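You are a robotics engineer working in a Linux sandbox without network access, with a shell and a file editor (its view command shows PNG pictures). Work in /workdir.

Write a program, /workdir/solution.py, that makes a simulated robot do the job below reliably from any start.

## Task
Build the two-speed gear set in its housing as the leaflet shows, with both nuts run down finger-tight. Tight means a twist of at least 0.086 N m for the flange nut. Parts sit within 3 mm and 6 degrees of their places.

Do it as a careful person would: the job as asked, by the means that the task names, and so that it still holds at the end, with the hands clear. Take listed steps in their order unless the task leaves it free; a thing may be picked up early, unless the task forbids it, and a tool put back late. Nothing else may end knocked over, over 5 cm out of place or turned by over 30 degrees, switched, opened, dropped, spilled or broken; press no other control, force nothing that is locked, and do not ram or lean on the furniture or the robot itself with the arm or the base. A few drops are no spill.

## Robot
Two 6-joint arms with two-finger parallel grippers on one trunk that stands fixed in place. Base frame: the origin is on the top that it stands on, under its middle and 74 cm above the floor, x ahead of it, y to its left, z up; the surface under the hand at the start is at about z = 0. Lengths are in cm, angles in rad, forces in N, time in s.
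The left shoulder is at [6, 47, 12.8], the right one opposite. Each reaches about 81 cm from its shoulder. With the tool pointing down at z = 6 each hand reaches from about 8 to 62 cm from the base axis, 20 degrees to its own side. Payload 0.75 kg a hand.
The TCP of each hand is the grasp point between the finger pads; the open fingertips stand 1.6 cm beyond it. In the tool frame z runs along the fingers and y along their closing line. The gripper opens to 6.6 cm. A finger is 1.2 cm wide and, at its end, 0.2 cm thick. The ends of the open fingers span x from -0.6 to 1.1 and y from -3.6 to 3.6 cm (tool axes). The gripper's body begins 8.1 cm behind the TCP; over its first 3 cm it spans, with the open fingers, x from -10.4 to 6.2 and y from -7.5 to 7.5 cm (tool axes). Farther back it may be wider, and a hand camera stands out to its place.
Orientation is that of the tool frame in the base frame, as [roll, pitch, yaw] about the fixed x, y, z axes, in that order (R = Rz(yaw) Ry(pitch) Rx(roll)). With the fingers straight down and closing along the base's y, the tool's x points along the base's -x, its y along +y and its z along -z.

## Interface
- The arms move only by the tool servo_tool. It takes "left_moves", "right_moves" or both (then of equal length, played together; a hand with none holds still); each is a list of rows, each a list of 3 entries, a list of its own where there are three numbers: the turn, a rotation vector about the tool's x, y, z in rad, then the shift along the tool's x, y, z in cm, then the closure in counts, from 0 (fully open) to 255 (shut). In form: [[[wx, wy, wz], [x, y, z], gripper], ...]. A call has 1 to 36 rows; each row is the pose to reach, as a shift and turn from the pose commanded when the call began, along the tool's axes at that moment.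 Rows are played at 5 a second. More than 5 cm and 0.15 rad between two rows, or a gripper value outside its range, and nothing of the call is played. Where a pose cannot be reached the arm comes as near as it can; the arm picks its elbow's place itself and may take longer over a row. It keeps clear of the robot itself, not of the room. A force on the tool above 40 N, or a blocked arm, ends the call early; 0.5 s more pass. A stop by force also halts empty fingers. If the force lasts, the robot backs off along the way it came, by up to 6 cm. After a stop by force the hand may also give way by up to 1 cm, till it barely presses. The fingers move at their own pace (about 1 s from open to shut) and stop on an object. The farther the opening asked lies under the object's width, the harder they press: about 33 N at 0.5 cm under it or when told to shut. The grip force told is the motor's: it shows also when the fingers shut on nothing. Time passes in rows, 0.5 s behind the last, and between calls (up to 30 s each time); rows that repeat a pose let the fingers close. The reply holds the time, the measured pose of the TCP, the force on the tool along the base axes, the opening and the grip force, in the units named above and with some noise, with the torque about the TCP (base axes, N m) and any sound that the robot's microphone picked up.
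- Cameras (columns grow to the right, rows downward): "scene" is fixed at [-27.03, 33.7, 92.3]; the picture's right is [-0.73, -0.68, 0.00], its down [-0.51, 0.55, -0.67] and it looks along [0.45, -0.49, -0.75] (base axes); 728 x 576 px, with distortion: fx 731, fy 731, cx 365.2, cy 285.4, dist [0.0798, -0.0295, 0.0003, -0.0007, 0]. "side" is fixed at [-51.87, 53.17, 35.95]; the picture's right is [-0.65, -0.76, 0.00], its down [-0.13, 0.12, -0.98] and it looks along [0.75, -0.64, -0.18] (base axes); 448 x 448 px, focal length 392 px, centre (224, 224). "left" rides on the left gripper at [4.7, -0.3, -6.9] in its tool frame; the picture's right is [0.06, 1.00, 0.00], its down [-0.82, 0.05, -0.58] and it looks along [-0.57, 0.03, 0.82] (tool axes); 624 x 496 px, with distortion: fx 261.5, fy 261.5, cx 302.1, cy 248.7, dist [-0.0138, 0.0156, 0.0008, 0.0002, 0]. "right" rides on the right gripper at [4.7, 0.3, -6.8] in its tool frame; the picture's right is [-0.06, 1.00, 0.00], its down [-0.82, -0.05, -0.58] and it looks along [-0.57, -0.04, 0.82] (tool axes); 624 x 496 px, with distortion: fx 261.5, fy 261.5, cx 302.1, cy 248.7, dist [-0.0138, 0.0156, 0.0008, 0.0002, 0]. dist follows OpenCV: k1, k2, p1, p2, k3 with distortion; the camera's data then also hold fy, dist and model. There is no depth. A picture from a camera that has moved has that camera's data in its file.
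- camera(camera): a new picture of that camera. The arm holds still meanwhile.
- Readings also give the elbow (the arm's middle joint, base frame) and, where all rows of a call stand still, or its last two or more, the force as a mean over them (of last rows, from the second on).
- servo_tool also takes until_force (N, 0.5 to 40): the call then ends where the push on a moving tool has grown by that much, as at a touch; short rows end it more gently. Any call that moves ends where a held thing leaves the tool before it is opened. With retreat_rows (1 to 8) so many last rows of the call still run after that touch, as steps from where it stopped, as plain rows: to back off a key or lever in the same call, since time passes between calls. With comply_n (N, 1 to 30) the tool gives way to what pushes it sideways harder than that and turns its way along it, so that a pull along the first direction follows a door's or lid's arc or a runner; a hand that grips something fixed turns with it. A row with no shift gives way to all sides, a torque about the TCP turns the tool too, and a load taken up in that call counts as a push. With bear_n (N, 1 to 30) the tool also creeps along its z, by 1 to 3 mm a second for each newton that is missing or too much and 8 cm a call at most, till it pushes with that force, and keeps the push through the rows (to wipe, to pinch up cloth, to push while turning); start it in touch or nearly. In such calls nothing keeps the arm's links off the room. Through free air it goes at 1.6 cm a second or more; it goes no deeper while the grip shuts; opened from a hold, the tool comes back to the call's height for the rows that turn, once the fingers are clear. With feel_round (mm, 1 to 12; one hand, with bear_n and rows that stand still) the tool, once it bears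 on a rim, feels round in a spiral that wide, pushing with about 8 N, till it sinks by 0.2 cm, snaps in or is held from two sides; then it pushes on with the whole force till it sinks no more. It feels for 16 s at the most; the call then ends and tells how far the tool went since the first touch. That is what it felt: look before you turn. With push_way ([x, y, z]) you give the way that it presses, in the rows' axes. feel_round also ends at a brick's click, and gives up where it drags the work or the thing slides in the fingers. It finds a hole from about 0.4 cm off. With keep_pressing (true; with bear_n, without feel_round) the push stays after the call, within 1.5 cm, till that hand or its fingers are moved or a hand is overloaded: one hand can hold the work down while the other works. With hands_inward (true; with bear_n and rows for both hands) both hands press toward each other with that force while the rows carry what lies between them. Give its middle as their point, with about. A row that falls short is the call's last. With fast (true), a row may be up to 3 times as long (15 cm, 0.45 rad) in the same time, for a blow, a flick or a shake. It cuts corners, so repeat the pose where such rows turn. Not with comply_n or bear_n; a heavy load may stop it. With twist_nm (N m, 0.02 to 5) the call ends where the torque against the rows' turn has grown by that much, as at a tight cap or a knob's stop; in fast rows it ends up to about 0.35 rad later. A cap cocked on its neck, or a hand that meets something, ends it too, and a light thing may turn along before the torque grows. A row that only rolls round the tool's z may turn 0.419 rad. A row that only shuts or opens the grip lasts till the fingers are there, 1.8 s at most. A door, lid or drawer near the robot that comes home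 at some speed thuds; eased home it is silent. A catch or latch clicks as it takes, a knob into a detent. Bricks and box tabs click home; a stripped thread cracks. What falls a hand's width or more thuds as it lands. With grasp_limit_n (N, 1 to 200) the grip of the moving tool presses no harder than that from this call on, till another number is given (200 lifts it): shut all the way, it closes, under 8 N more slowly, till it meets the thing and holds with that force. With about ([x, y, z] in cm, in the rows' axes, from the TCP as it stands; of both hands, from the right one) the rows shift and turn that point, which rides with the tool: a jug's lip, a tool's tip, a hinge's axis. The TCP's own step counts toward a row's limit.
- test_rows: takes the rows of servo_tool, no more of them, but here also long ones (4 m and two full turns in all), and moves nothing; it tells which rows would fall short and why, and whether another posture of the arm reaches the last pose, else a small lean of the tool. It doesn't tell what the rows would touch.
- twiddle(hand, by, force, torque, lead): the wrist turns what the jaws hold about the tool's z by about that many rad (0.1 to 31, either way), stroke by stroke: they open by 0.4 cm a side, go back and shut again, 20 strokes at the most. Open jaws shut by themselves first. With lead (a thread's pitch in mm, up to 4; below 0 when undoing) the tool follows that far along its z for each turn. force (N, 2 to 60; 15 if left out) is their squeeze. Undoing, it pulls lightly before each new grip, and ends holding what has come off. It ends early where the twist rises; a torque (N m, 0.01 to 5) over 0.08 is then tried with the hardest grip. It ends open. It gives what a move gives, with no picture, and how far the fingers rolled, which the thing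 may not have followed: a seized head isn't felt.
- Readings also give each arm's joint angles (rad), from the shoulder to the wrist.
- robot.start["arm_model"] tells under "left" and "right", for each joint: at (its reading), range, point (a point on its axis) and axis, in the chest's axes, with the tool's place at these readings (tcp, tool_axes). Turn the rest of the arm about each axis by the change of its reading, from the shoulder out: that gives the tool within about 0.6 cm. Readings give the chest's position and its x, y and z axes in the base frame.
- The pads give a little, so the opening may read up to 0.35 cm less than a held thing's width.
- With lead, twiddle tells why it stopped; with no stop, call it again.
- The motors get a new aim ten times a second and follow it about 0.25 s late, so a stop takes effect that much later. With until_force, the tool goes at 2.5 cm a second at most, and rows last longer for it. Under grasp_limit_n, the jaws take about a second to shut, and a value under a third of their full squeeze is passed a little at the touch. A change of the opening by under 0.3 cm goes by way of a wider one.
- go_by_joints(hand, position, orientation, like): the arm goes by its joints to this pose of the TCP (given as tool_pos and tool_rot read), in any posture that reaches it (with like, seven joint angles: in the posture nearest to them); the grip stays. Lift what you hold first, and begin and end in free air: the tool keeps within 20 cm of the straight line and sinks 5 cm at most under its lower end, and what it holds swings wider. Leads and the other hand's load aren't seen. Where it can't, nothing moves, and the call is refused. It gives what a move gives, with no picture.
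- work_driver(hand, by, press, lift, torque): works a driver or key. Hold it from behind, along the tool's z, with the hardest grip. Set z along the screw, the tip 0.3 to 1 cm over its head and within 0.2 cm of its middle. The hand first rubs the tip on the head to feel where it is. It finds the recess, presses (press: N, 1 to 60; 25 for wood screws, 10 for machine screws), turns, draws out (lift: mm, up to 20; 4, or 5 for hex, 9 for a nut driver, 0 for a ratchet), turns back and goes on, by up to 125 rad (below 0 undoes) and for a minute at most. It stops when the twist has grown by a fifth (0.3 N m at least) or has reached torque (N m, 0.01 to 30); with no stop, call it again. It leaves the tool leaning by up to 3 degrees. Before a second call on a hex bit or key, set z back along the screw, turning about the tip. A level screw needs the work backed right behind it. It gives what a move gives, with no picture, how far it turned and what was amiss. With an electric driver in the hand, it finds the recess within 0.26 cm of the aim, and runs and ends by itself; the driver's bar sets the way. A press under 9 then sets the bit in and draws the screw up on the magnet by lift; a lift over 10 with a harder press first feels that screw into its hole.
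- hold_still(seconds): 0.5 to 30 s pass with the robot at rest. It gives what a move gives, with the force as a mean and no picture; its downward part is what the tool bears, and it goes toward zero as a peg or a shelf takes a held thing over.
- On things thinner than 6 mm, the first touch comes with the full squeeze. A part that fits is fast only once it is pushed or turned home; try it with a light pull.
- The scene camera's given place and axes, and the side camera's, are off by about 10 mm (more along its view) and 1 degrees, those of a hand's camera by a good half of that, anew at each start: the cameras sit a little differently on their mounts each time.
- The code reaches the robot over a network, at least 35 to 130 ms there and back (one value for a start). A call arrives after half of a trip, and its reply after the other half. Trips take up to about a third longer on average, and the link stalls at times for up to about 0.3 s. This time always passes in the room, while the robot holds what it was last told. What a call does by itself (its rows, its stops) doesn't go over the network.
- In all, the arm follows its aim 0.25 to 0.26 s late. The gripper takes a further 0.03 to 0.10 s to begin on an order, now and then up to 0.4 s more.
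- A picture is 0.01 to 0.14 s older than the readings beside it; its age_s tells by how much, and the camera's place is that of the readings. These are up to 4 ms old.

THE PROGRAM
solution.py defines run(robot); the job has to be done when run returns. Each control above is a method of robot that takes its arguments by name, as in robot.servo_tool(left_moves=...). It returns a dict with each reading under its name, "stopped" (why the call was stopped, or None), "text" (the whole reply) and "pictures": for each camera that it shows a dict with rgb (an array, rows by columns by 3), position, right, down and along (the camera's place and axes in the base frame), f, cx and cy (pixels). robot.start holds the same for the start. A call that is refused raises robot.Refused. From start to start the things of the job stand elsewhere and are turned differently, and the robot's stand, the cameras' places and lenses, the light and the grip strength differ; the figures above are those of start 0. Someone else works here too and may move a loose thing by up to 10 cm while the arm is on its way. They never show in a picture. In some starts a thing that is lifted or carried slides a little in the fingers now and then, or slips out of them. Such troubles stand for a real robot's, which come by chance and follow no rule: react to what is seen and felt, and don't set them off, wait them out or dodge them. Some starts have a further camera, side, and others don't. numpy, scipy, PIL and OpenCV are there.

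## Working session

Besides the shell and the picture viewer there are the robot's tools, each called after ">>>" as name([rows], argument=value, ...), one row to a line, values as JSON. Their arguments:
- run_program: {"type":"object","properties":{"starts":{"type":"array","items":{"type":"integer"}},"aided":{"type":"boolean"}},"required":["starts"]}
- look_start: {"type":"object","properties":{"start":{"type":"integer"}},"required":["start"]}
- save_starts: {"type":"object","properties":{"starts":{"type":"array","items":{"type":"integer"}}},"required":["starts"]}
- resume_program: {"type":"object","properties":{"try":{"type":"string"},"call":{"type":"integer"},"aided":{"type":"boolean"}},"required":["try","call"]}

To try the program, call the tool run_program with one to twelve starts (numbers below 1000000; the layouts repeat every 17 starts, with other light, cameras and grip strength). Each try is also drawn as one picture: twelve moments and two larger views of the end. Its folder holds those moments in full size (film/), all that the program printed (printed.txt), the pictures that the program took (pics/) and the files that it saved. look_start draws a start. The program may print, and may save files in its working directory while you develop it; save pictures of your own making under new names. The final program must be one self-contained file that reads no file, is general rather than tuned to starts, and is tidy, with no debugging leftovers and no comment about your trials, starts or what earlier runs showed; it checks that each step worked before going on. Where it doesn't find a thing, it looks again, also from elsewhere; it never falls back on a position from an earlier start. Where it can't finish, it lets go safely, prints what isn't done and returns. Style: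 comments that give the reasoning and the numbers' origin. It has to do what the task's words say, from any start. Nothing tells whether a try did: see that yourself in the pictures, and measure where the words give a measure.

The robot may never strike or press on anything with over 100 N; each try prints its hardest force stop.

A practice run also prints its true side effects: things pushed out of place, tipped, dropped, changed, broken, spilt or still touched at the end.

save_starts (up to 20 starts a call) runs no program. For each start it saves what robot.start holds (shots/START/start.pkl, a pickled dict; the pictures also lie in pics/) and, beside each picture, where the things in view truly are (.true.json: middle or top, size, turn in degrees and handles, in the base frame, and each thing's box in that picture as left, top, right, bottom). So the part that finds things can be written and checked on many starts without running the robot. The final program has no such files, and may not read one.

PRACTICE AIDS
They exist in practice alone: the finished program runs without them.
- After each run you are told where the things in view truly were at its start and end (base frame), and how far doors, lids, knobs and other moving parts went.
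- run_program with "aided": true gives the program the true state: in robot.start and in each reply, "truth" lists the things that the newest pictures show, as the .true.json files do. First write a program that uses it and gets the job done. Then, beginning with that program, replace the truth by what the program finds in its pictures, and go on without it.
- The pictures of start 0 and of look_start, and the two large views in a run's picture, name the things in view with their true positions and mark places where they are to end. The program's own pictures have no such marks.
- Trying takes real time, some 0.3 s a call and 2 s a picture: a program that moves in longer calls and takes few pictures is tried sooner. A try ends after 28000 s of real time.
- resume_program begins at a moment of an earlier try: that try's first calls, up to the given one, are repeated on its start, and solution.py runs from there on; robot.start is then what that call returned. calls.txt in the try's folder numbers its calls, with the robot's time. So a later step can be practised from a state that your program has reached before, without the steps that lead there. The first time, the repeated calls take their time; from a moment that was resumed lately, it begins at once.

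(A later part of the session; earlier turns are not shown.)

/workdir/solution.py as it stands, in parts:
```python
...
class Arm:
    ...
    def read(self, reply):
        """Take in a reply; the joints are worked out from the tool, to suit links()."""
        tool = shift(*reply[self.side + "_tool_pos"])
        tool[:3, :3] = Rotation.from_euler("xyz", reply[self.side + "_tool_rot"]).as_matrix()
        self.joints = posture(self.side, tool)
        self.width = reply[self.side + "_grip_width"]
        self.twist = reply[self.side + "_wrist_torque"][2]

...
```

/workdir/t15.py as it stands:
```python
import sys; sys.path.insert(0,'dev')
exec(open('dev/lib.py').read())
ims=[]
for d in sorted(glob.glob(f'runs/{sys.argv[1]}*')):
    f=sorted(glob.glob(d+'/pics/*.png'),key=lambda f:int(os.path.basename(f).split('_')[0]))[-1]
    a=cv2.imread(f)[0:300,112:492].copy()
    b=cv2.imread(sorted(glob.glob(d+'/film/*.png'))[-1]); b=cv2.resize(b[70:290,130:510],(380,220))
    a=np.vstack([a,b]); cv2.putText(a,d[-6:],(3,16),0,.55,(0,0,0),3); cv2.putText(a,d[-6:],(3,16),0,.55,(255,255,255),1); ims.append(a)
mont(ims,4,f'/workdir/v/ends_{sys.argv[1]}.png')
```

>>> run_program(starts=[820012,820013,820014,820015,820016,935000,935001,935002,935003,935004,935011,935014])

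```text
start 820012: the program ran to its end; ended at 864 s after 506 calls; force stops 0; side effects: none; picture: runs/057_start820012/film.png
truly, at the start (base frame, cm): ball bearing middle [33.7, 12.5, 0.5], turned 6.0 degrees; ball bearing middle [39.9, -5.4, 0.5], turned 167.0 degrees; ball bearing middle [46.2, -4.6, 0.5], turned -174.0 degrees; ball bearing middle [14.3, -2.3, 0.5], turned 70.0 degrees; input shaft middle [41.0, 17.5, 5.0], turned -25.0 degrees; output shaft middle [41.0, 12.5, 5.0], turned -12.0 degrees; small drive gear middle [46.6, 27.0, 0.7], turned -127.0 degrees; large driven gear middle [16.5, -15.4, 0.7], turned -79.0 degrees; large drive gear middle [19.9, -40.3, 0.7], turned 95.0 degrees; small driven gear middle [46.3, 7.4, 0.7], turned -62.0 degrees; spacer sleeve middle [33.0, -42.8, 1.0], turned 106.0 degrees; grooved shift collar middle [46.2, -16.5, 1.0], turned -137.0 degrees; shift fork middle [6.8, -18.4, 1.2], turned -87.0 degrees; shift rail middle [41.0, 7.5, 3.8], turned 92.0 degrees; bearing plate middle [42.7, -39.6, 0.5], turned -90.0 degrees; flange nut middle [21.3, -27.6, 0.5], turned 98.0 degrees
truly, at the end (base frame, cm): ball bearing middle [31.0, -12.0, 9.5], turned 7.0 degrees; ball bearing middle [31.0, -12.0, 2.4], turned -135.0 degrees; ball bearing middle [31.0, -7.9, 9.5], turned -174.0 degrees; ball bearing middle [31.0, -7.9, 2.4], turned 72.0 degrees; input shaft middle [31.0, -7.9, 6.1], turned -29.0 degrees; output shaft middle [31.0, -12.0, 6.1], turned -46.0 degrees; small drive gear middle [31.0, -7.9, 4.2], turned 92.0 degrees; large driven gear middle [31.0, -12.0, 4.2], turned -80.0 degrees; large drive gear middle [31.0, -7.9, 7.6], turned 150.0 degrees; small driven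 gear middle [31.0, -12.0, 7.6], turned 15.0 degrees; spacer sleeve middle [31.0, -7.9, 5.9], turned -164.0 degrees; grooved shift collar middle [31.0, -12.0, 5.9], turned -123.0 degrees; shift fork middle [29.2, -13.8, 6.7], turned -135.0 degrees; shift rail middle [27.6, -15.5, 6.8], turned 78.0 degrees; bearing plate middle [29.9, -10.0, 9.0], turned -90.0 degrees; flange nut middle [31.0, -2.2, 10.0], turned -76.0 degrees

start 820013: the program ran to its end; ended at 792 s after 489 calls; force stops 0; side effects: none; picture: runs/057_start820013/film.png
truly, at the start (base frame, cm): ball bearing middle [26.2, 33.5, 0.5], turned -130.0 degrees; ball bearing middle [35.1, 45.0, 0.5], turned 134.0 degrees; ball bearing middle [41.6, 28.2, 0.5], turned -51.0 degrees; ball bearing middle [6.3, 31.0, 0.5], turned 90.0 degrees; input shaft middle [36.0, 32.5, 5.0], turned -25.0 degrees; output shaft middle [36.0, 27.5, 5.0], turned -12.0 degrees; small drive gear middle [17.1, 27.2, 0.7], turned -16.0 degrees; large driven gear middle [15.7, -10.1, 0.7], turned -92.0 degrees; large drive gear middle [20.5, -29.0, 0.7], turned 56.0 degrees; small driven gear middle [35.7, 12.4, 0.7], turned -69.0 degrees; spacer sleeve middle [30.3, -23.6, 1.0], turned 48.0 degrees; grooved shift collar middle [36.9, -27.2, 1.0], turned -109.0 degrees; shift fork middle [44.0, -35.0, 1.2], turned 81.0 degrees; shift rail middle [36.0, 22.5, 3.8], turned 92.0 degrees; bearing plate middle [36.3, -6.8, 0.5], turned -103.0 degrees; flange nut middle [42.6, 15.9, 0.5], turned -120.0 degrees
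truly, at the end (base frame, cm): ball bearing middle [26.0, 2.9, 2.4], turned 169.0 degrees; ball bearing middle [26.0, 7.1, 2.4], turned -151.0 degrees; ball bearing middle [26.0, 7.0, 9.5], turned -142.0 degrees; ball bearing middle [26.1, 2.9, 9.5], turned 120.0 degrees; input shaft middle [26.0, 7.0, 6.1], turned -29.0 degrees; output shaft middle [26.0, 2.9, 6.1], turned -73.0 degrees; small drive gear middle [26.1, 7.0, 4.2], turned -29.0 degrees; large driven gear middle [26.1, 2.9, 4.2], turned -20.0 degrees; large drive gear middle [26.0, 7.0, 7.6], turned 90.0 degrees; small driven gear middle [26.0, 2.9, 7.6], turned -136.0 degrees; spacer sleeve middle [26.0, 7.1, 5.9], turned 137.0 degrees; grooved shift collar middle [26.0, 3.0, 5.9], turned -16.0 degrees; shift fork middle [24.2, 1.2, 6.7], turned -135.0 degrees; shift rail middle [22.6, -0.5, 6.8], turned 93.0 degrees; bearing plate middle [24.9, 5.0, 9.0], turned -90.0 degrees; flange nut middle [26.0, -2.8, 10.0], turned 96.0 degrees

start 820014: the program ran to its end; ended at 849 s after 504 calls; force stops 0; side effects: none; picture: runs/057_start820014/film.png
truly, at the start (base frame, cm): ball bearing middle [26.3, 11.6, 0.5], turned -144.0 degrees; ball bearing middle [10.0, 9.4, 0.5], turned -179.0 degrees; ball bearing middle [18.8, 17.1, 0.5], turned -72.0 degrees; ball bearing middle [8.6, 18.0, 0.5], turned 25.0 degrees; input shaft middle [36.0, 17.5, 5.0], turned -25.0 degrees; output shaft middle [36.0, 12.5, 5.0], turned -12.0 degrees; small drive gear middle [41.8, 0.1, 0.7], turned -90.0 degrees; large driven gear middle [29.6, -37.8, 0.7], turned -175.0 degrees; large drive gear middle [13.0, -16.2, 0.7], turned 32.0 degrees; small driven gear middle [25.6, 25.8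, 0.7], turned 34.0 degrees; spacer sleeve middle [37.7, -13.2, 1.0], turned 169.0 degrees; grooved shift collar middle [7.5, -30.9, 1.0], turned 95.0 degrees; shift fork middle [28.2, -45.1, 1.2], turned -4.0 degrees; shift rail middle [36.0, 7.5, 3.8], turned 92.0 degrees; bearing plate middle [40.3, -31.4, 0.5], turned -88.0 degrees; flange nut middle [15.3, 3.0, 0.5], turned -70.0 degrees
truly, at the end (base frame, cm): ball bearing middle [26.0, -12.1, 2.4], turned -176.0 degrees; ball bearing middle [26.0, -12.1, 9.5], turned -135.0 degrees; ball bearing middle [26.0, -7.9, 2.4], turned 48.0 degrees; ball bearing middle [26.1, -7.9, 9.5], turned 40.0 degrees; input shaft middle [26.0, -7.9, 6.1], turned -15.0 degrees; output shaft middle [26.0, -12.1, 6.1], turned -42.0 degrees; small drive gear middle [26.1, -7.9, 4.2], turned -75.0 degrees; large driven gear middle [26.0, -12.1, 4.2], turned -170.0 degrees; large drive gear middle [26.1, -7.9, 7.6], turned -15.0 degrees; small driven gear middle [26.0, -12.1, 7.6], turned 173.0 degrees; spacer sleeve middle [26.1, -7.9, 5.9], turned -176.0 degrees; grooved shift collar middle [26.0, -12.1, 5.9], turned 50.0 degrees; shift fork middle [24.2, -13.8, 6.7], turned -135.0 degrees; shift rail middle [22.6, -15.5, 6.8], turned 77.0 degrees; bearing plate middle [24.9, -10.0, 9.0], turned -90.0 degrees; flange nut middle [26.0, -2.2, 10.0], turned 109.0 degrees

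start 820015: the program ran to its end; ended at 834 s after 503 calls; force stops 0; side effects: none; picture: runs/057_start820015/film.png
truly, at the start (base frame, cm): ball bearing middle [30.1, 36.6, 0.5], turned -79.0 degrees; ball bearing middle [28.6, 25.6, 0.5], turned 47.0 degrees; ball bearing middle [40.5, 41.9, 0.5], turned 123.0 degrees; ball bearing middle [5.0, 27.2, 0.5], turned 72.0 degrees; input shaft middle [36.0, 32.5, 5.0], turned -25.0 degrees; output shaft middle [36.0, 27.5, 5.0], turned -12.0 degrees; small drive gear middle [43.8, 17.0, 0.7], turned 161.0 degrees; large driven gear middle [11.7, -7.4, 0.7], turned -37.0 degrees; large drive gear middle [25.9, -18.1, 0.7], turned -180.0 degrees; small driven gear middle [14.9, 16.9, 0.7], turned -127.0 degrees; spacer sleeve middle [38.1, -15.0, 1.0], turned 44.0 degrees; grooved shift collar middle [33.0, -13.9, 1.0], turned -1.0 degrees; shift fork middle [17.6, -26.4, 1.2], turned -4.0 degrees; shift rail middle [36.0, 22.5, 3.8], turned 92.0 degrees; bearing plate middle [49.3, -27.0, 0.5], turned 5.0 degrees; flange nut middle [15.0, 11.0, 0.5], turned -53.0 degrees
truly, at the end (base frame, cm): ball bearing middle [26.0, 7.0, 9.5], turned -108.0 degrees; ball bearing middle [26.0, 2.9, 9.5], turned 2.0 degrees; ball bearing middle [26.0, 7.1, 2.4], turned -123.0 degrees; input shaft middle [26.0, 7.0, 6.1], turned -30.0 degrees; output shaft middle [26.0, 2.9, 6.1], turned -76.0 degrees; small drive gear middle [26.0, 7.0, 4.2], turned 151.0 degrees; large driven gear middle [26.0, 2.9, 4.2], turned -21.0 degrees; large drive gear middle [26.0, 7.0, 7.6], turned -149.0 degrees; small driven gear middle [26.0, 2.9, 7.6], turned -47.0 degrees; spacer sleeve middle [26.0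, 7.0, 5.9], turned 150.0 degrees; grooved shift collar middle [26.0, 2.9, 5.9], turned 0.0 degrees; shift fork middle [24.3, 1.2, 6.7], turned -135.0 degrees; shift rail middle [22.6, -0.5, 6.8], turned 93.0 degrees; bearing plate middle [24.9, 4.9, 9.0], turned -90.0 degrees; flange nut middle [26.0, 12.8, 10.0], turned 162.0 degrees; flange nut middle [26.0, -2.8, 10.0], turned 45.0 degrees

start 820016: the program ran to its end; ended at 805 s after 494 calls; force stops 0; side effects: none; picture: runs/057_start820016/film.png
truly, at the start (base frame, cm): ball bearing middle [15.5, 31.8, 0.5], turned 53.0 degrees; ball bearing middle [25.3, 24.0, 0.5], turned 163.0 degrees; ball bearing middle [25.6, 35.7, 0.5], turned -33.0 degrees; ball bearing middle [46.0, 14.6, 0.5], turned 14.0 degrees; input shaft middle [41.0, 32.5, 5.0], turned -25.0 degrees; output shaft middle [41.0, 27.5, 5.0], turned -12.0 degrees; small drive gear middle [42.2, -5.9, 0.7], turned 115.0 degrees; large driven gear middle [20.6, -16.4, 0.7], turned 7.0 degrees; large drive gear middle [42.9, -35.1, 0.7], turned 30.0 degrees; small driven gear middle [13.2, 23.9, 0.7], turned -49.0 degrees; spacer sleeve middle [33.8, -34.8, 1.0], turned -54.0 degrees; grooved shift collar middle [23.6, -8.9, 1.0], turned -156.0 degrees; shift fork middle [49.8, -3.4, 1.2], turned -69.0 degrees; shift rail middle [41.0, 22.5, 3.8], turned 92.0 degrees; bearing plate middle [41.1, -19.8, 0.5], turned 72.0 degrees; flange nut middle [40.9, 15.3, 0.5], turned 118.0 degrees
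truly, at the end (base frame, cm): ball bearing middle [31.0, 7.0, 9.5], turned 84.0 degrees; ball bearing middle [31.0, 7.1, 2.4], turned 87.0 degrees; ball bearing middle [31.0, 2.9, 9.5], turned -32.0 degrees; input shaft middle [31.0, 7.0, 6.1], turned -15.0 degrees; output shaft middle [31.0, 2.9, 6.1], turned -72.0 degrees; small drive gear middle [31.0, 7.0, 4.2], turned 106.0 degrees; large driven gear middle [31.1, 3.0, 4.2], turned 10.0 degrees; large drive gear middle [31.0, 7.0, 7.6], turned 45.0 degrees; small driven gear middle [31.0, 3.0, 7.6], turned -38.0 degrees; spacer sleeve middle [31.0, 7.0, 5.9], turned -23.0 degrees; grooved shift collar middle [31.0, 3.0, 5.9], turned -141.0 degrees; shift fork middle [29.2, 1.2, 6.7], turned -135.0 degrees; shift rail middle [27.6, -0.5, 6.8], turned 92.0 degrees; bearing plate middle [29.9, 5.0, 9.0], turned -90.0 degrees; flange nut middle [31.0, 12.8, 10.0], turned -135.0 degrees; flange nut middle [31.0, -2.8, 10.0], turned -15.0 degrees

start 935000: the program ran to its end; ended at 810 s after 495 calls; force stops 0; side effects: none; picture: runs/057_start935000/film.png
truly, at the start (base frame, cm): ball bearing middle [33.7, 12.5, 0.5], turned 6.0 degrees; ball bearing middle [39.9, -5.4, 0.5], turned 167.0 degrees; ball bearing middle [46.2, -4.6, 0.5], turned -174.0 degrees; ball bearing middle [14.3, -2.3, 0.5], turned 70.0 degrees; input shaft middle [41.0, 17.5, 5.0], turned -25.0 degrees; output shaft middle [41.0, 12.5, 5.0], turned -12.0 degrees; small drive gear middle [46.6, 27.0, 0.7], turned -127.0 degrees; large driven gear middle [16.5, -15.4, 0.7], turned -79.0 degrees; large drive gear middle [19.9, -40.3, 0.7], turned 95.0 degrees; small driven gear middle [46.3, 7.4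, 0.7], turned -62.0 degrees; spacer sleeve middle [33.0, -42.8, 1.0], turned 106.0 degrees; grooved shift collar middle [46.2, -16.4, 1.0], turned -137.0 degrees; shift fork middle [6.8, -18.4, 1.2], turned -87.0 degrees; shift rail middle [41.0, 7.5, 3.8], turned 92.0 degrees; bearing plate middle [42.7, -39.6, 0.5], turned -90.0 degrees; flange nut middle [21.3, -27.6, 0.5], turned 98.0 degrees
truly, at the end (base frame, cm): ball bearing middle [31.0, -12.1, 9.5], turned -54.0 degrees; ball bearing middle [31.0, -12.1, 2.4], turned -133.0 degrees; ball bearing middle [31.0, -7.9, 9.5], turned -174.0 degrees; ball bearing middle [31.0, -7.9, 2.4], turned 77.0 degrees; input shaft middle [31.0, -7.9, 6.1], turned -30.0 degrees; output shaft middle [31.0, -12.1, 6.1], turned -42.0 degrees; small drive gear middle [31.0, -7.9, 4.2], turned 90.0 degrees; large driven gear middle [31.0, -12.1, 4.2], turned -40.0 degrees; large drive gear middle [31.0, -7.9, 7.6], turned 150.0 degrees; small driven gear middle [31.0, -12.1, 7.6], turned 15.0 degrees; spacer sleeve middle [31.0, -7.9, 5.9], turned 166.0 degrees; grooved shift collar middle [31.0, -12.1, 5.9], turned -123.0 degrees; shift fork middle [29.2, -13.8, 6.7], turned -135.0 degrees; shift rail middle [27.6, -15.4, 6.8], turned 47.0 degrees; bearing plate middle [29.9, -10.0, 9.0], turned -90.0 degrees; flange nut middle [31.0, -2.2, 10.0], turned -74.0 degrees

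start 935001: the program ran to its end; ended at 805 s after 503 calls; force stops 0; side effects: none; picture: runs/057_start935001/film.png
truly, at the start (base frame, cm): ball bearing middle [26.2, 33.5, 0.5], turned -130.0 degrees; ball bearing middle [35.1, 45.0, 0.5], turned 134.0 degrees; ball bearing middle [41.6, 28.2, 0.5], turned -51.0 degrees; ball bearing middle [6.3, 31.0, 0.5], turned 90.0 degrees; input shaft middle [36.0, 32.5, 5.0], turned -25.0 degrees; output shaft middle [36.0, 27.5, 5.0], turned -12.0 degrees; small drive gear middle [17.1, 27.2, 0.7], turned -16.0 degrees; large driven gear middle [15.7, -10.1, 0.7], turned -92.0 degrees; large drive gear middle [20.5, -29.0, 0.7], turned 56.0 degrees; small driven gear middle [35.7, 12.4, 0.7], turned -69.0 degrees; spacer sleeve middle [30.3, -23.6, 1.0], turned 48.0 degrees; grooved shift collar middle [36.9, -27.2, 1.0], turned -109.0 degrees; shift fork middle [44.0, -35.0, 1.2], turned 81.0 degrees; shift rail middle [36.0, 22.5, 3.8], turned 92.0 degrees; bearing plate middle [36.3, -6.8, 0.5], turned -103.0 degrees; flange nut middle [42.6, 15.9, 0.5], turned -120.0 degrees
truly, at the end (base frame, cm): ball bearing middle [26.0, 2.9, 2.4], turned 173.0 degrees; ball bearing middle [26.0, 7.0, 2.4], turned -152.0 degrees; ball bearing middle [26.0, 7.1, 9.5], turned -22.0 degrees; ball bearing middle [26.0, 2.9, 9.5], turned 149.0 degrees; input shaft middle [26.0, 7.0, 6.1], turned -15.0 degrees; output shaft middle [26.0, 2.9, 6.1], turned -74.0 degrees; small drive gear middle [26.0, 7.0, 4.2], turned -15.0 degrees; large driven gear middle [26.0, 2.9, 4.2], turned -90.0 degrees; large drive gear middle [26.0, 7.1, 7.6], turned 104.0 degrees; small driven gear middle [26.0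, 2.9, 7.6], turned -157.0 degrees; spacer sleeve middle [26.0, 7.1, 5.9], turned 137.0 degrees; grooved shift collar middle [26.0, 3.0, 5.9], turned -82.0 degrees; shift fork middle [24.2, 1.2, 6.7], turned -135.0 degrees; shift rail middle [22.6, -0.5, 6.8], turned 93.0 degrees; bearing plate middle [24.9, 5.0, 9.0], turned -90.0 degrees; flange nut middle [26.0, -2.8, 10.0], turned 91.0 degrees

start 935002: the program ran to its end; ended at 813 s after 500 calls; force stops 0; side effects: none; picture: runs/057_start935002/film.png
truly, at the start (base frame, cm): ball bearing middle [26.3, 11.6, 0.5], turned -144.0 degrees; ball bearing middle [10.0, 9.4, 0.5], turned -179.0 degrees; ball bearing middle [18.8, 17.1, 0.5], turned -72.0 degrees; ball bearing middle [8.6, 18.0, 0.5], turned 25.0 degrees; input shaft middle [36.0, 17.5, 5.0], turned -25.0 degrees; output shaft middle [36.0, 12.5, 5.0], turned -12.0 degrees; small drive gear middle [41.8, 0.1, 0.7], turned -90.0 degrees; large driven gear middle [29.6, -37.8, 0.7], turned -175.0 degrees; large drive gear middle [13.0, -16.2, 0.7], turned 32.0 degrees; small driven gear middle [25.6, 25.8, 0.7], turned 34.0 degrees; spacer sleeve middle [37.7, -13.2, 1.0], turned 169.0 degrees; grooved shift collar middle [7.5, -30.9, 1.0], turned 95.0 degrees; shift fork middle [28.2, -45.1, 1.2], turned -4.0 degrees; shift rail middle [36.0, 7.5, 3.8], turned 92.0 degrees; bearing plate middle [40.3, -31.4, 0.5], turned -88.0 degrees; flange nut middle [15.3, 3.0, 0.5], turned -70.0 degrees
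truly, at the end (base frame, cm): ball bearing middle [26.0, -12.1, 2.4], turned -175.0 degrees; ball bearing middle [26.0, -12.1, 9.5], turned -137.0 degrees; ball bearing middle [26.0, -7.9, 2.4], turned 49.0 degrees; ball bearing middle [26.0, -7.9, 9.5], turned 41.0 degrees; input shaft middle [26.0, -8.0, 6.1], turned -16.0 degrees; output shaft middle [26.0, -12.1, 6.1], turned -42.0 degrees; small drive gear middle [26.0, -7.9, 4.2], turned -76.0 degrees; large driven gear middle [26.0, -12.1, 4.2], turned -170.0 degrees; large drive gear middle [26.0, -7.9, 7.6], turned -16.0 degrees; small driven gear middle [26.0, -12.1, 7.6], turned 172.0 degrees; grooved shift collar middle [26.0, -12.1, 5.9], turned 126.0 degrees; shift fork middle [24.2, -13.8, 6.7], turned -135.0 degrees; shift rail middle [22.6, -15.5, 6.8], turned 77.0 degrees; bearing plate middle [24.9, -10.0, 9.0], turned -90.0 degrees; flange nut middle [26.0, -2.2, 10.0], turned 104.0 degrees; flange nut middle [26.0, -17.8, 10.0], turned 94.0 degrees

start 935003: the program ran to its end; ended at 803 s after 488 calls; force stops 0; side effects: none; picture: runs/057_start935003/film.png
truly, at the start (base frame, cm): ball bearing middle [30.1, 36.6, 0.5], turned -79.0 degrees; ball bearing middle [28.6, 25.6, 0.5], turned 47.0 degrees; ball bearing middle [40.5, 41.9, 0.5], turned 123.0 degrees; ball bearing middle [5.0, 27.2, 0.5], turned 72.0 degrees; input shaft middle [36.0, 32.5, 5.0], turned -25.0 degrees; output shaft middle [36.0, 27.5, 5.0], turned -12.0 degrees; small drive gear middle [43.8, 17.0, 0.7], turned 161.0 degrees; large driven gear middle [11.7, -7.4, 0.7], turned -37.0 degrees; large drive gear middle [25.9, -18.1, 0.7], turned -180.0 degrees; small driven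 gear middle [14.9, 16.9, 0.7], turned -127.0 degrees; spacer sleeve middle [38.1, -15.0, 1.0], turned 44.0 degrees; grooved shift collar middle [33.0, -13.9, 1.0], turned -1.0 degrees; shift fork middle [17.6, -26.4, 1.2], turned -4.0 degrees; shift rail middle [36.0, 22.5, 3.8], turned 92.0 degrees; bearing plate middle [49.3, -27.0, 0.5], turned 5.0 degrees; flange nut middle [15.0, 11.0, 0.5], turned -53.0 degrees
truly, at the end (base frame, cm): ball bearing middle [26.0, 7.0, 9.5], turned -109.0 degrees; ball bearing middle [26.0, 2.9, 9.5], turned -28.0 degrees; ball bearing middle [26.0, 2.9, 2.4], turned -8.0 degrees; ball bearing middle [26.0, 7.1, 2.4], turned -127.0 degrees; input shaft middle [26.0, 7.0, 6.1], turned -30.0 degrees; output shaft middle [26.0, 2.9, 6.1], turned -75.0 degrees; small drive gear middle [26.0, 7.1, 4.2], turned 149.0 degrees; large driven gear middle [26.0, 2.9, 4.2], turned 19.0 degrees; large drive gear middle [26.0, 7.0, 7.6], turned -149.0 degrees; spacer sleeve middle [26.1, 7.0, 5.9], turned 150.0 degrees; grooved shift collar middle [26.0, 2.9, 5.9], turned 46.0 degrees; shift fork middle [24.2, 1.2, 6.7], turned -135.0 degrees; bearing plate middle [24.9, 5.0, 9.0], turned -90.0 degrees; flange nut middle [26.0, 12.8, 10.0], turned 161.0 degrees; flange nut middle [26.0, -2.8, 10.0], turned 45.0 degrees; small shim box middle [58.5, 47.0, 2.4], turned -91.0 degrees

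start 935004: the program ran to its end; ended at 913 s after 539 calls; force stops 0; side effects: none; picture: runs/057_start935004/film.png
truly, at the start (base frame, cm): ball bearing middle [15.5, 31.8, 0.5], turned 53.0 degrees; ball bearing middle [25.3, 24.0, 0.5], turned 163.0 degrees; ball bearing middle [25.6, 35.7, 0.5], turned -33.0 degrees; ball bearing middle [46.0, 14.6, 0.5], turned 14.0 degrees; input shaft middle [41.0, 32.5, 5.0], turned -25.0 degrees; output shaft middle [41.0, 27.5, 5.0], turned -12.0 degrees; small drive gear middle [42.2, -5.9, 0.7], turned 115.0 degrees; large driven gear middle [20.6, -16.4, 0.7], turned 7.0 degrees; large drive gear middle [42.9, -35.1, 0.7], turned 30.0 degrees; small driven gear middle [13.2, 23.9, 0.7], turned -49.0 degrees; spacer sleeve middle [33.8, -34.8, 1.0], turned -54.0 degrees; grooved shift collar middle [23.6, -8.9, 1.0], turned -156.0 degrees; shift fork middle [49.8, -3.4, 1.2], turned -69.0 degrees; shift rail middle [41.0, 22.5, 3.8], turned 92.0 degrees; bearing plate middle [41.1, -19.8, 0.5], turned 72.0 degrees; flange nut middle [40.9, 15.3, 0.5], turned 118.0 degrees
truly, at the end (base frame, cm): ball bearing middle [31.0, 3.0, 9.5], turned 68.0 degrees; ball bearing middle [31.0, 2.9, 2.4], turned 164.0 degrees; ball bearing middle [31.0, 7.1, 2.4], turned 93.0 degrees; ball bearing middle [31.0, 7.1, 9.5], turned -19.0 degrees; input shaft middle [31.0, 7.0, 6.1], turned -29.0 degrees; output shaft middle [31.0, 3.0, 6.1], turned -73.0 degrees; small drive gear middle [31.0, 7.1, 4.2], turned 91.0 degrees; large driven gear middle [31.1, 3.0, 4.2], turned 20.0 degrees; large drive gear middle [31.0, 7.0, 7.6], turned 31.0 degrees; small driven gear middle [31.1, 2.9, 7.6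], turned -17.0 degrees; spacer sleeve middle [31.1, 7.1, 5.9], turned -23.0 degrees; grooved shift collar middle [31.0, 3.0, 5.9], turned -138.0 degrees; shift fork middle [29.2, 1.2, 6.7], turned -135.0 degrees; shift rail middle [27.6, -0.5, 6.8], turned 101.0 degrees; bearing plate middle [29.9, 5.0, 9.0], turned -90.0 degrees; flange nut middle [31.0, 12.8, 10.0], turned -136.0 degrees

start 935011: the program ran to its end; ended at 817 s after 483 calls; force stops 0; side effects: none; picture: runs/057_start935011/film.png
truly, at the start (base frame, cm): ball bearing middle [29.4, 23.8, 0.5], turned -164.0 degrees; ball bearing middle [19.6, 22.0, 0.5], turned -163.0 degrees; ball bearing middle [12.7, 6.1, 0.5], turned -67.0 degrees; ball bearing middle [41.9, 0.0, 0.5], turned -100.0 degrees; input shaft middle [41.0, 27.5, 5.0], turned -25.0 degrees; output shaft middle [41.0, 22.5, 5.0], turned -12.0 degrees; small drive gear middle [49.0, 19.5, 0.7], turned -120.0 degrees; large driven gear middle [22.4, -20.2, 0.7], turned -176.0 degrees; large drive gear middle [32.8, -23.9, 0.7], turned -52.0 degrees; small driven gear middle [50.6, 4.8, 0.7], turned 58.0 degrees; spacer sleeve middle [20.7, 12.1, 1.0], turned -59.0 degrees; grooved shift collar middle [43.1, -7.5, 1.0], turned -113.0 degrees; shift fork middle [23.6, -33.6, 1.2], turned -23.0 degrees; shift rail middle [41.0, 17.5, 3.8], turned 92.0 degrees; bearing plate middle [43.2, -26.4, 0.5], turned -92.0 degrees; flange nut middle [19.9, 7.0, 0.5], turned -170.0 degrees
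truly, at the end (base frame, cm): ball bearing middle [31.0, 2.0, 9.5], turned 167.0 degrees; ball bearing middle [31.0, -2.1, 2.4], turned 167.0 degrees; ball bearing middle [31.0, 2.1, 2.4], turned -23.0 degrees; ball bearing middle [31.0, -2.1, 9.5], turned -145.0 degrees; input shaft middle [31.0, 2.0, 6.1], turned -15.0 degrees; output shaft middle [31.0, -2.1, 6.1], turned -74.0 degrees; small drive gear middle [31.0, 2.1, 4.2], turned -135.0 degrees; large driven gear middle [31.0, -2.1, 4.2], turned -131.0 degrees; large drive gear middle [31.0, 2.0, 7.6], turned -15.0 degrees; small driven gear middle [31.0, -2.1, 7.6], turned -7.0 degrees; spacer sleeve middle [31.0, 2.1, 5.9], turned -177.0 degrees; grooved shift collar middle [31.0, -2.0, 5.9], turned -66.0 degrees; shift fork middle [29.2, -3.8, 6.7], turned -134.0 degrees; shift rail middle [27.6, -5.5, 6.8], turned 92.0 degrees; bearing plate middle [29.9, 0.0, 9.0], turned -90.0 degrees; flange nut middle [31.0, -7.8, 10.0], turned -20.0 degrees

start 935014: the program ran to its end; ended at 868 s after 534 calls; force stops 0; side effects: none; picture: runs/057_start935014/film.png
truly, at the start (base frame, cm): ball bearing middle [41.9, 29.8, 0.5], turned 125.0 degrees; ball bearing middle [47.6, 23.5, 0.5], turned 155.0 degrees; ball bearing middle [6.8, 11.5, 0.5], turned -169.0 degrees; ball bearing middle [23.7, 22.5, 0.5], turned 164.0 degrees; input shaft middle [41.0, 17.5, 5.0], turned -25.0 degrees; output shaft middle [41.0, 12.5, 5.0], turned -12.0 degrees; small drive gear middle [19.6, 4.2, 0.7], turned -109.0 degrees; large driven gear middle [16.2, -29.0, 0.7], turned -53.0 degrees; large drive gear middle [21.1, -4.0, 0.7], turned 47.0 degrees; small driven gear middle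 [11.2, 20.6, 0.7], turned -121.0 degrees; spacer sleeve middle [44.3, -16.3, 1.0], turned 118.0 degrees; grooved shift collar middle [28.6, -41.2, 1.0], turned -12.0 degrees; shift fork middle [45.5, -25.7, 1.2], turned -27.0 degrees; shift rail middle [41.0, 7.5, 3.8], turned 92.0 degrees; bearing plate middle [57.0, -40.1, 0.5], turned 5.0 degrees; flange nut middle [34.6, 9.6, 0.5], turned -89.0 degrees
truly, at the end (base frame, cm): ball bearing middle [31.0, -12.1, 2.4], turned -122.0 degrees; ball bearing middle [31.0, -12.1, 9.5], turned 156.0 degrees; ball bearing middle [31.1, -7.9, 9.5], turned -95.0 degrees; ball bearing middle [31.0, -7.9, 2.4], turned -62.0 degrees; input shaft middle [31.0, -7.9, 6.1], turned -30.0 degrees; output shaft middle [31.0, -12.1, 6.1], turned -27.0 degrees; small drive gear middle [31.1, -7.9, 4.2], turned -150.0 degrees; large driven gear middle [31.1, -12.0, 4.2], turned -40.0 degrees; large drive gear middle [31.1, -7.9, 7.6], turned -30.0 degrees; small driven gear middle [31.1, -12.1, 7.6], turned -136.0 degrees; spacer sleeve middle [31.1, -7.9, 5.9], turned 148.0 degrees; grooved shift collar middle [31.0, -12.0, 5.9], turned 51.0 degrees; shift fork middle [29.3, -13.8, 6.7], turned -135.0 degrees; shift rail middle [27.6, -15.4, 6.8], turned 56.0 degrees; bearing plate middle [29.9, -10.0, 9.0], turned -90.0 degrees; flange nut middle [31.0, -2.2, 10.0], turned -23.0 degrees
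```

```bash
cd /workdir && md5sum solution.py /tmp/final_056.py && python t15.py 057 && ls -la v/ends_057.png
```

```text
16ab2d2b7fce809fe7c71ac8148476e6  solution.py
16ab2d2b7fce809fe7c71ac8148476e6  /tmp/final_056.py
-rw-r--r-- 1 agent agent 3147852 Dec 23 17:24 v/ends_057.png
```

View /workdir/v/ends_057.png

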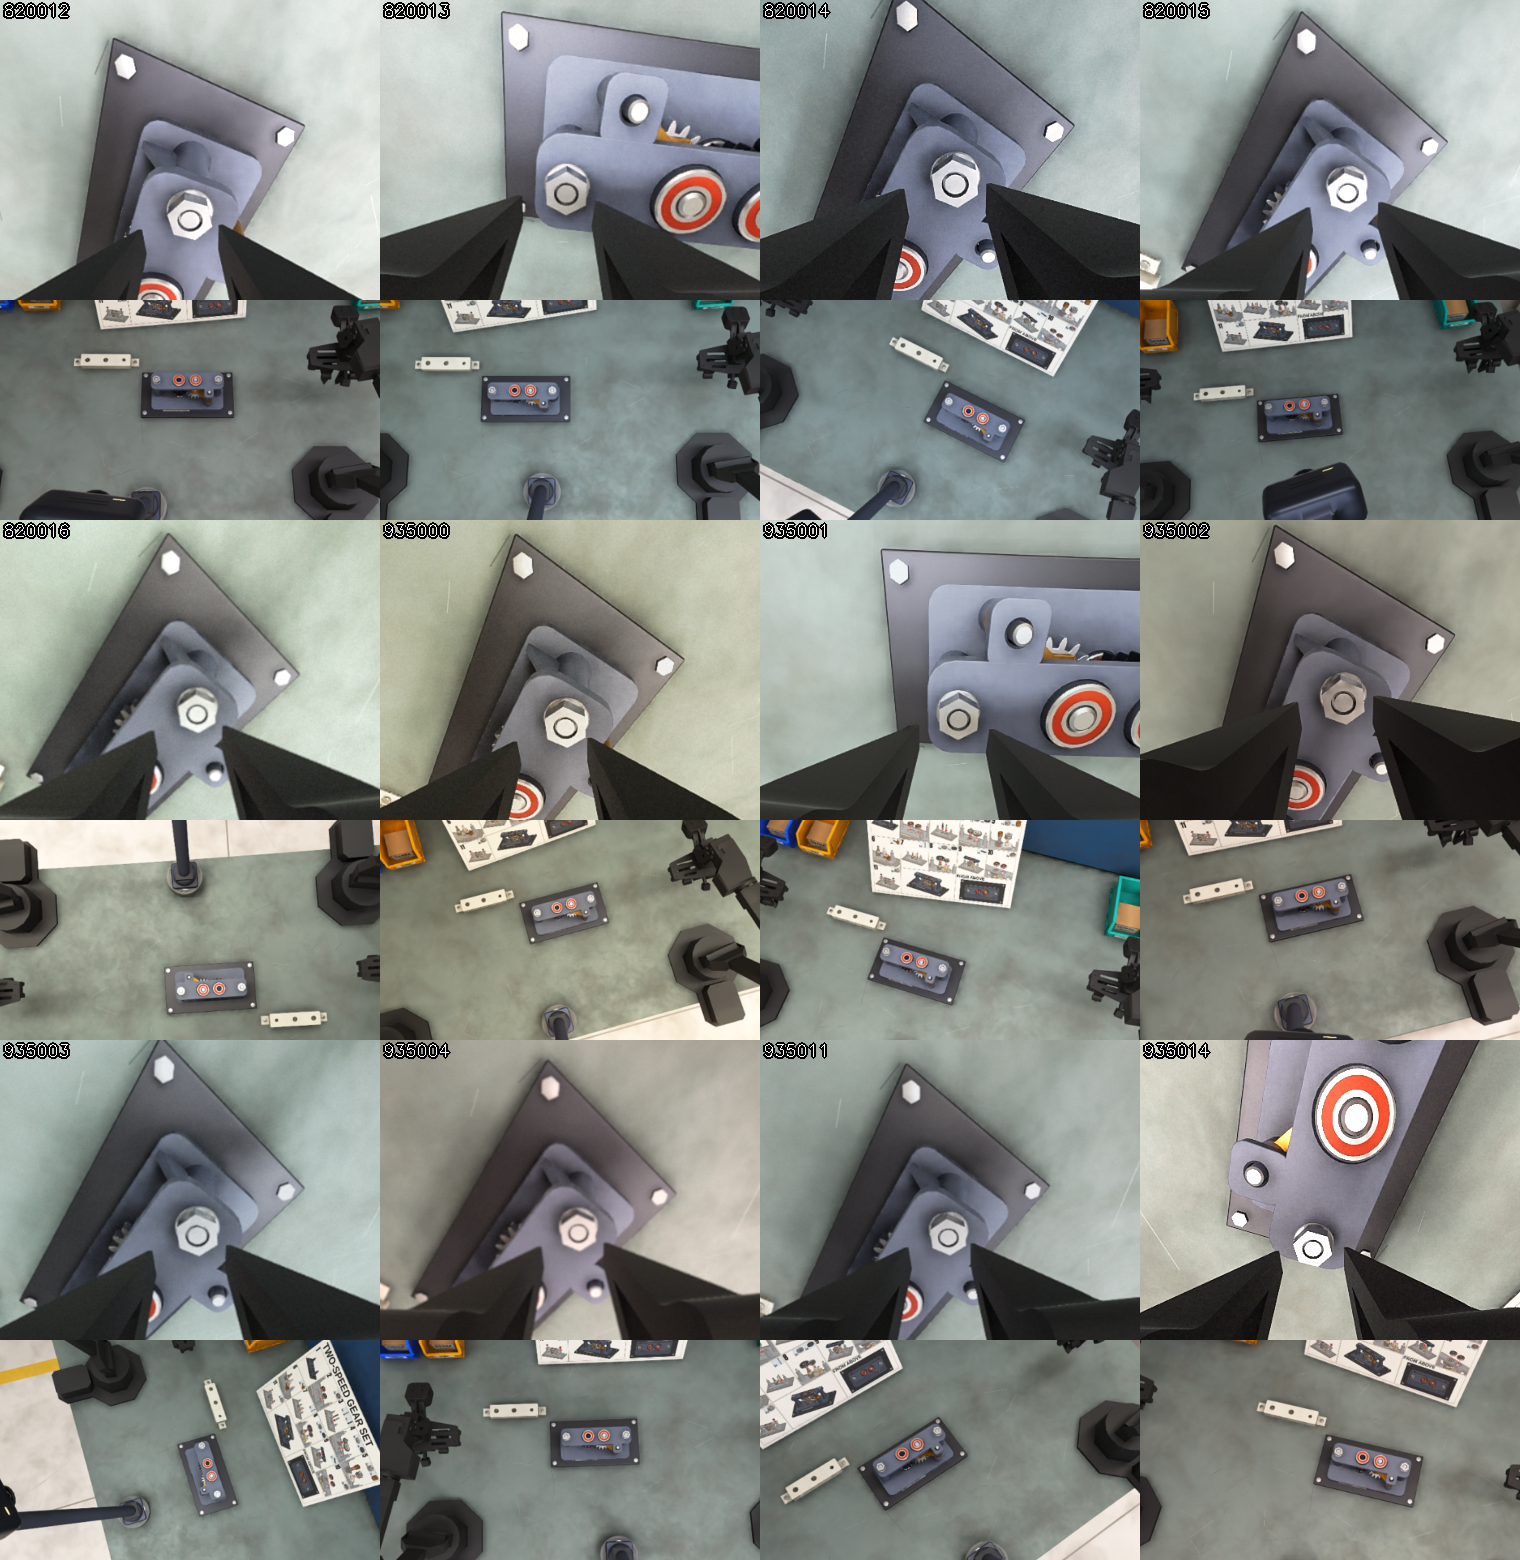

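```bash
cd /workdir && cat t15.py && wc -l solution.py && grep -nE "truth|open\(|dbg|pickle|imwrite|np\.save|np\.load" solution.py | head; python -c "import ast;ast.parse(open('solution.py').read());print('ok')"
```

```text
import sys; sys.path.insert(0,'dev')
exec(open('dev/lib.py').read())
ims=[]
for d in sorted(glob.glob(f'runs/{sys.argv[1]}*')):
    f=sorted(glob.glob(d+'/pics/*.png'),key=lambda f:int(os.path.basename(f).split('_')[0]))[-1]
    a=cv2.imread(f)[0:300,112:492].copy()
    b=cv2.imread(sorted(glob.glob(d+'/film/*.png'))[-1]); b=cv2.resize(b[70:290,130:510],(380,220))
    a=np.vstack([a,b]); cv2.putText(a,d[-6:],(3,16),0,.55,(0,0,0),3); cv2.putText(a,d[-6:],(3,16),0,.55,(255,255,255),1); ims.append(a)
mont(ims,4,f'/workdir/v/ends_{sys.argv[1]}.png')
2350 solution.py
ok
```

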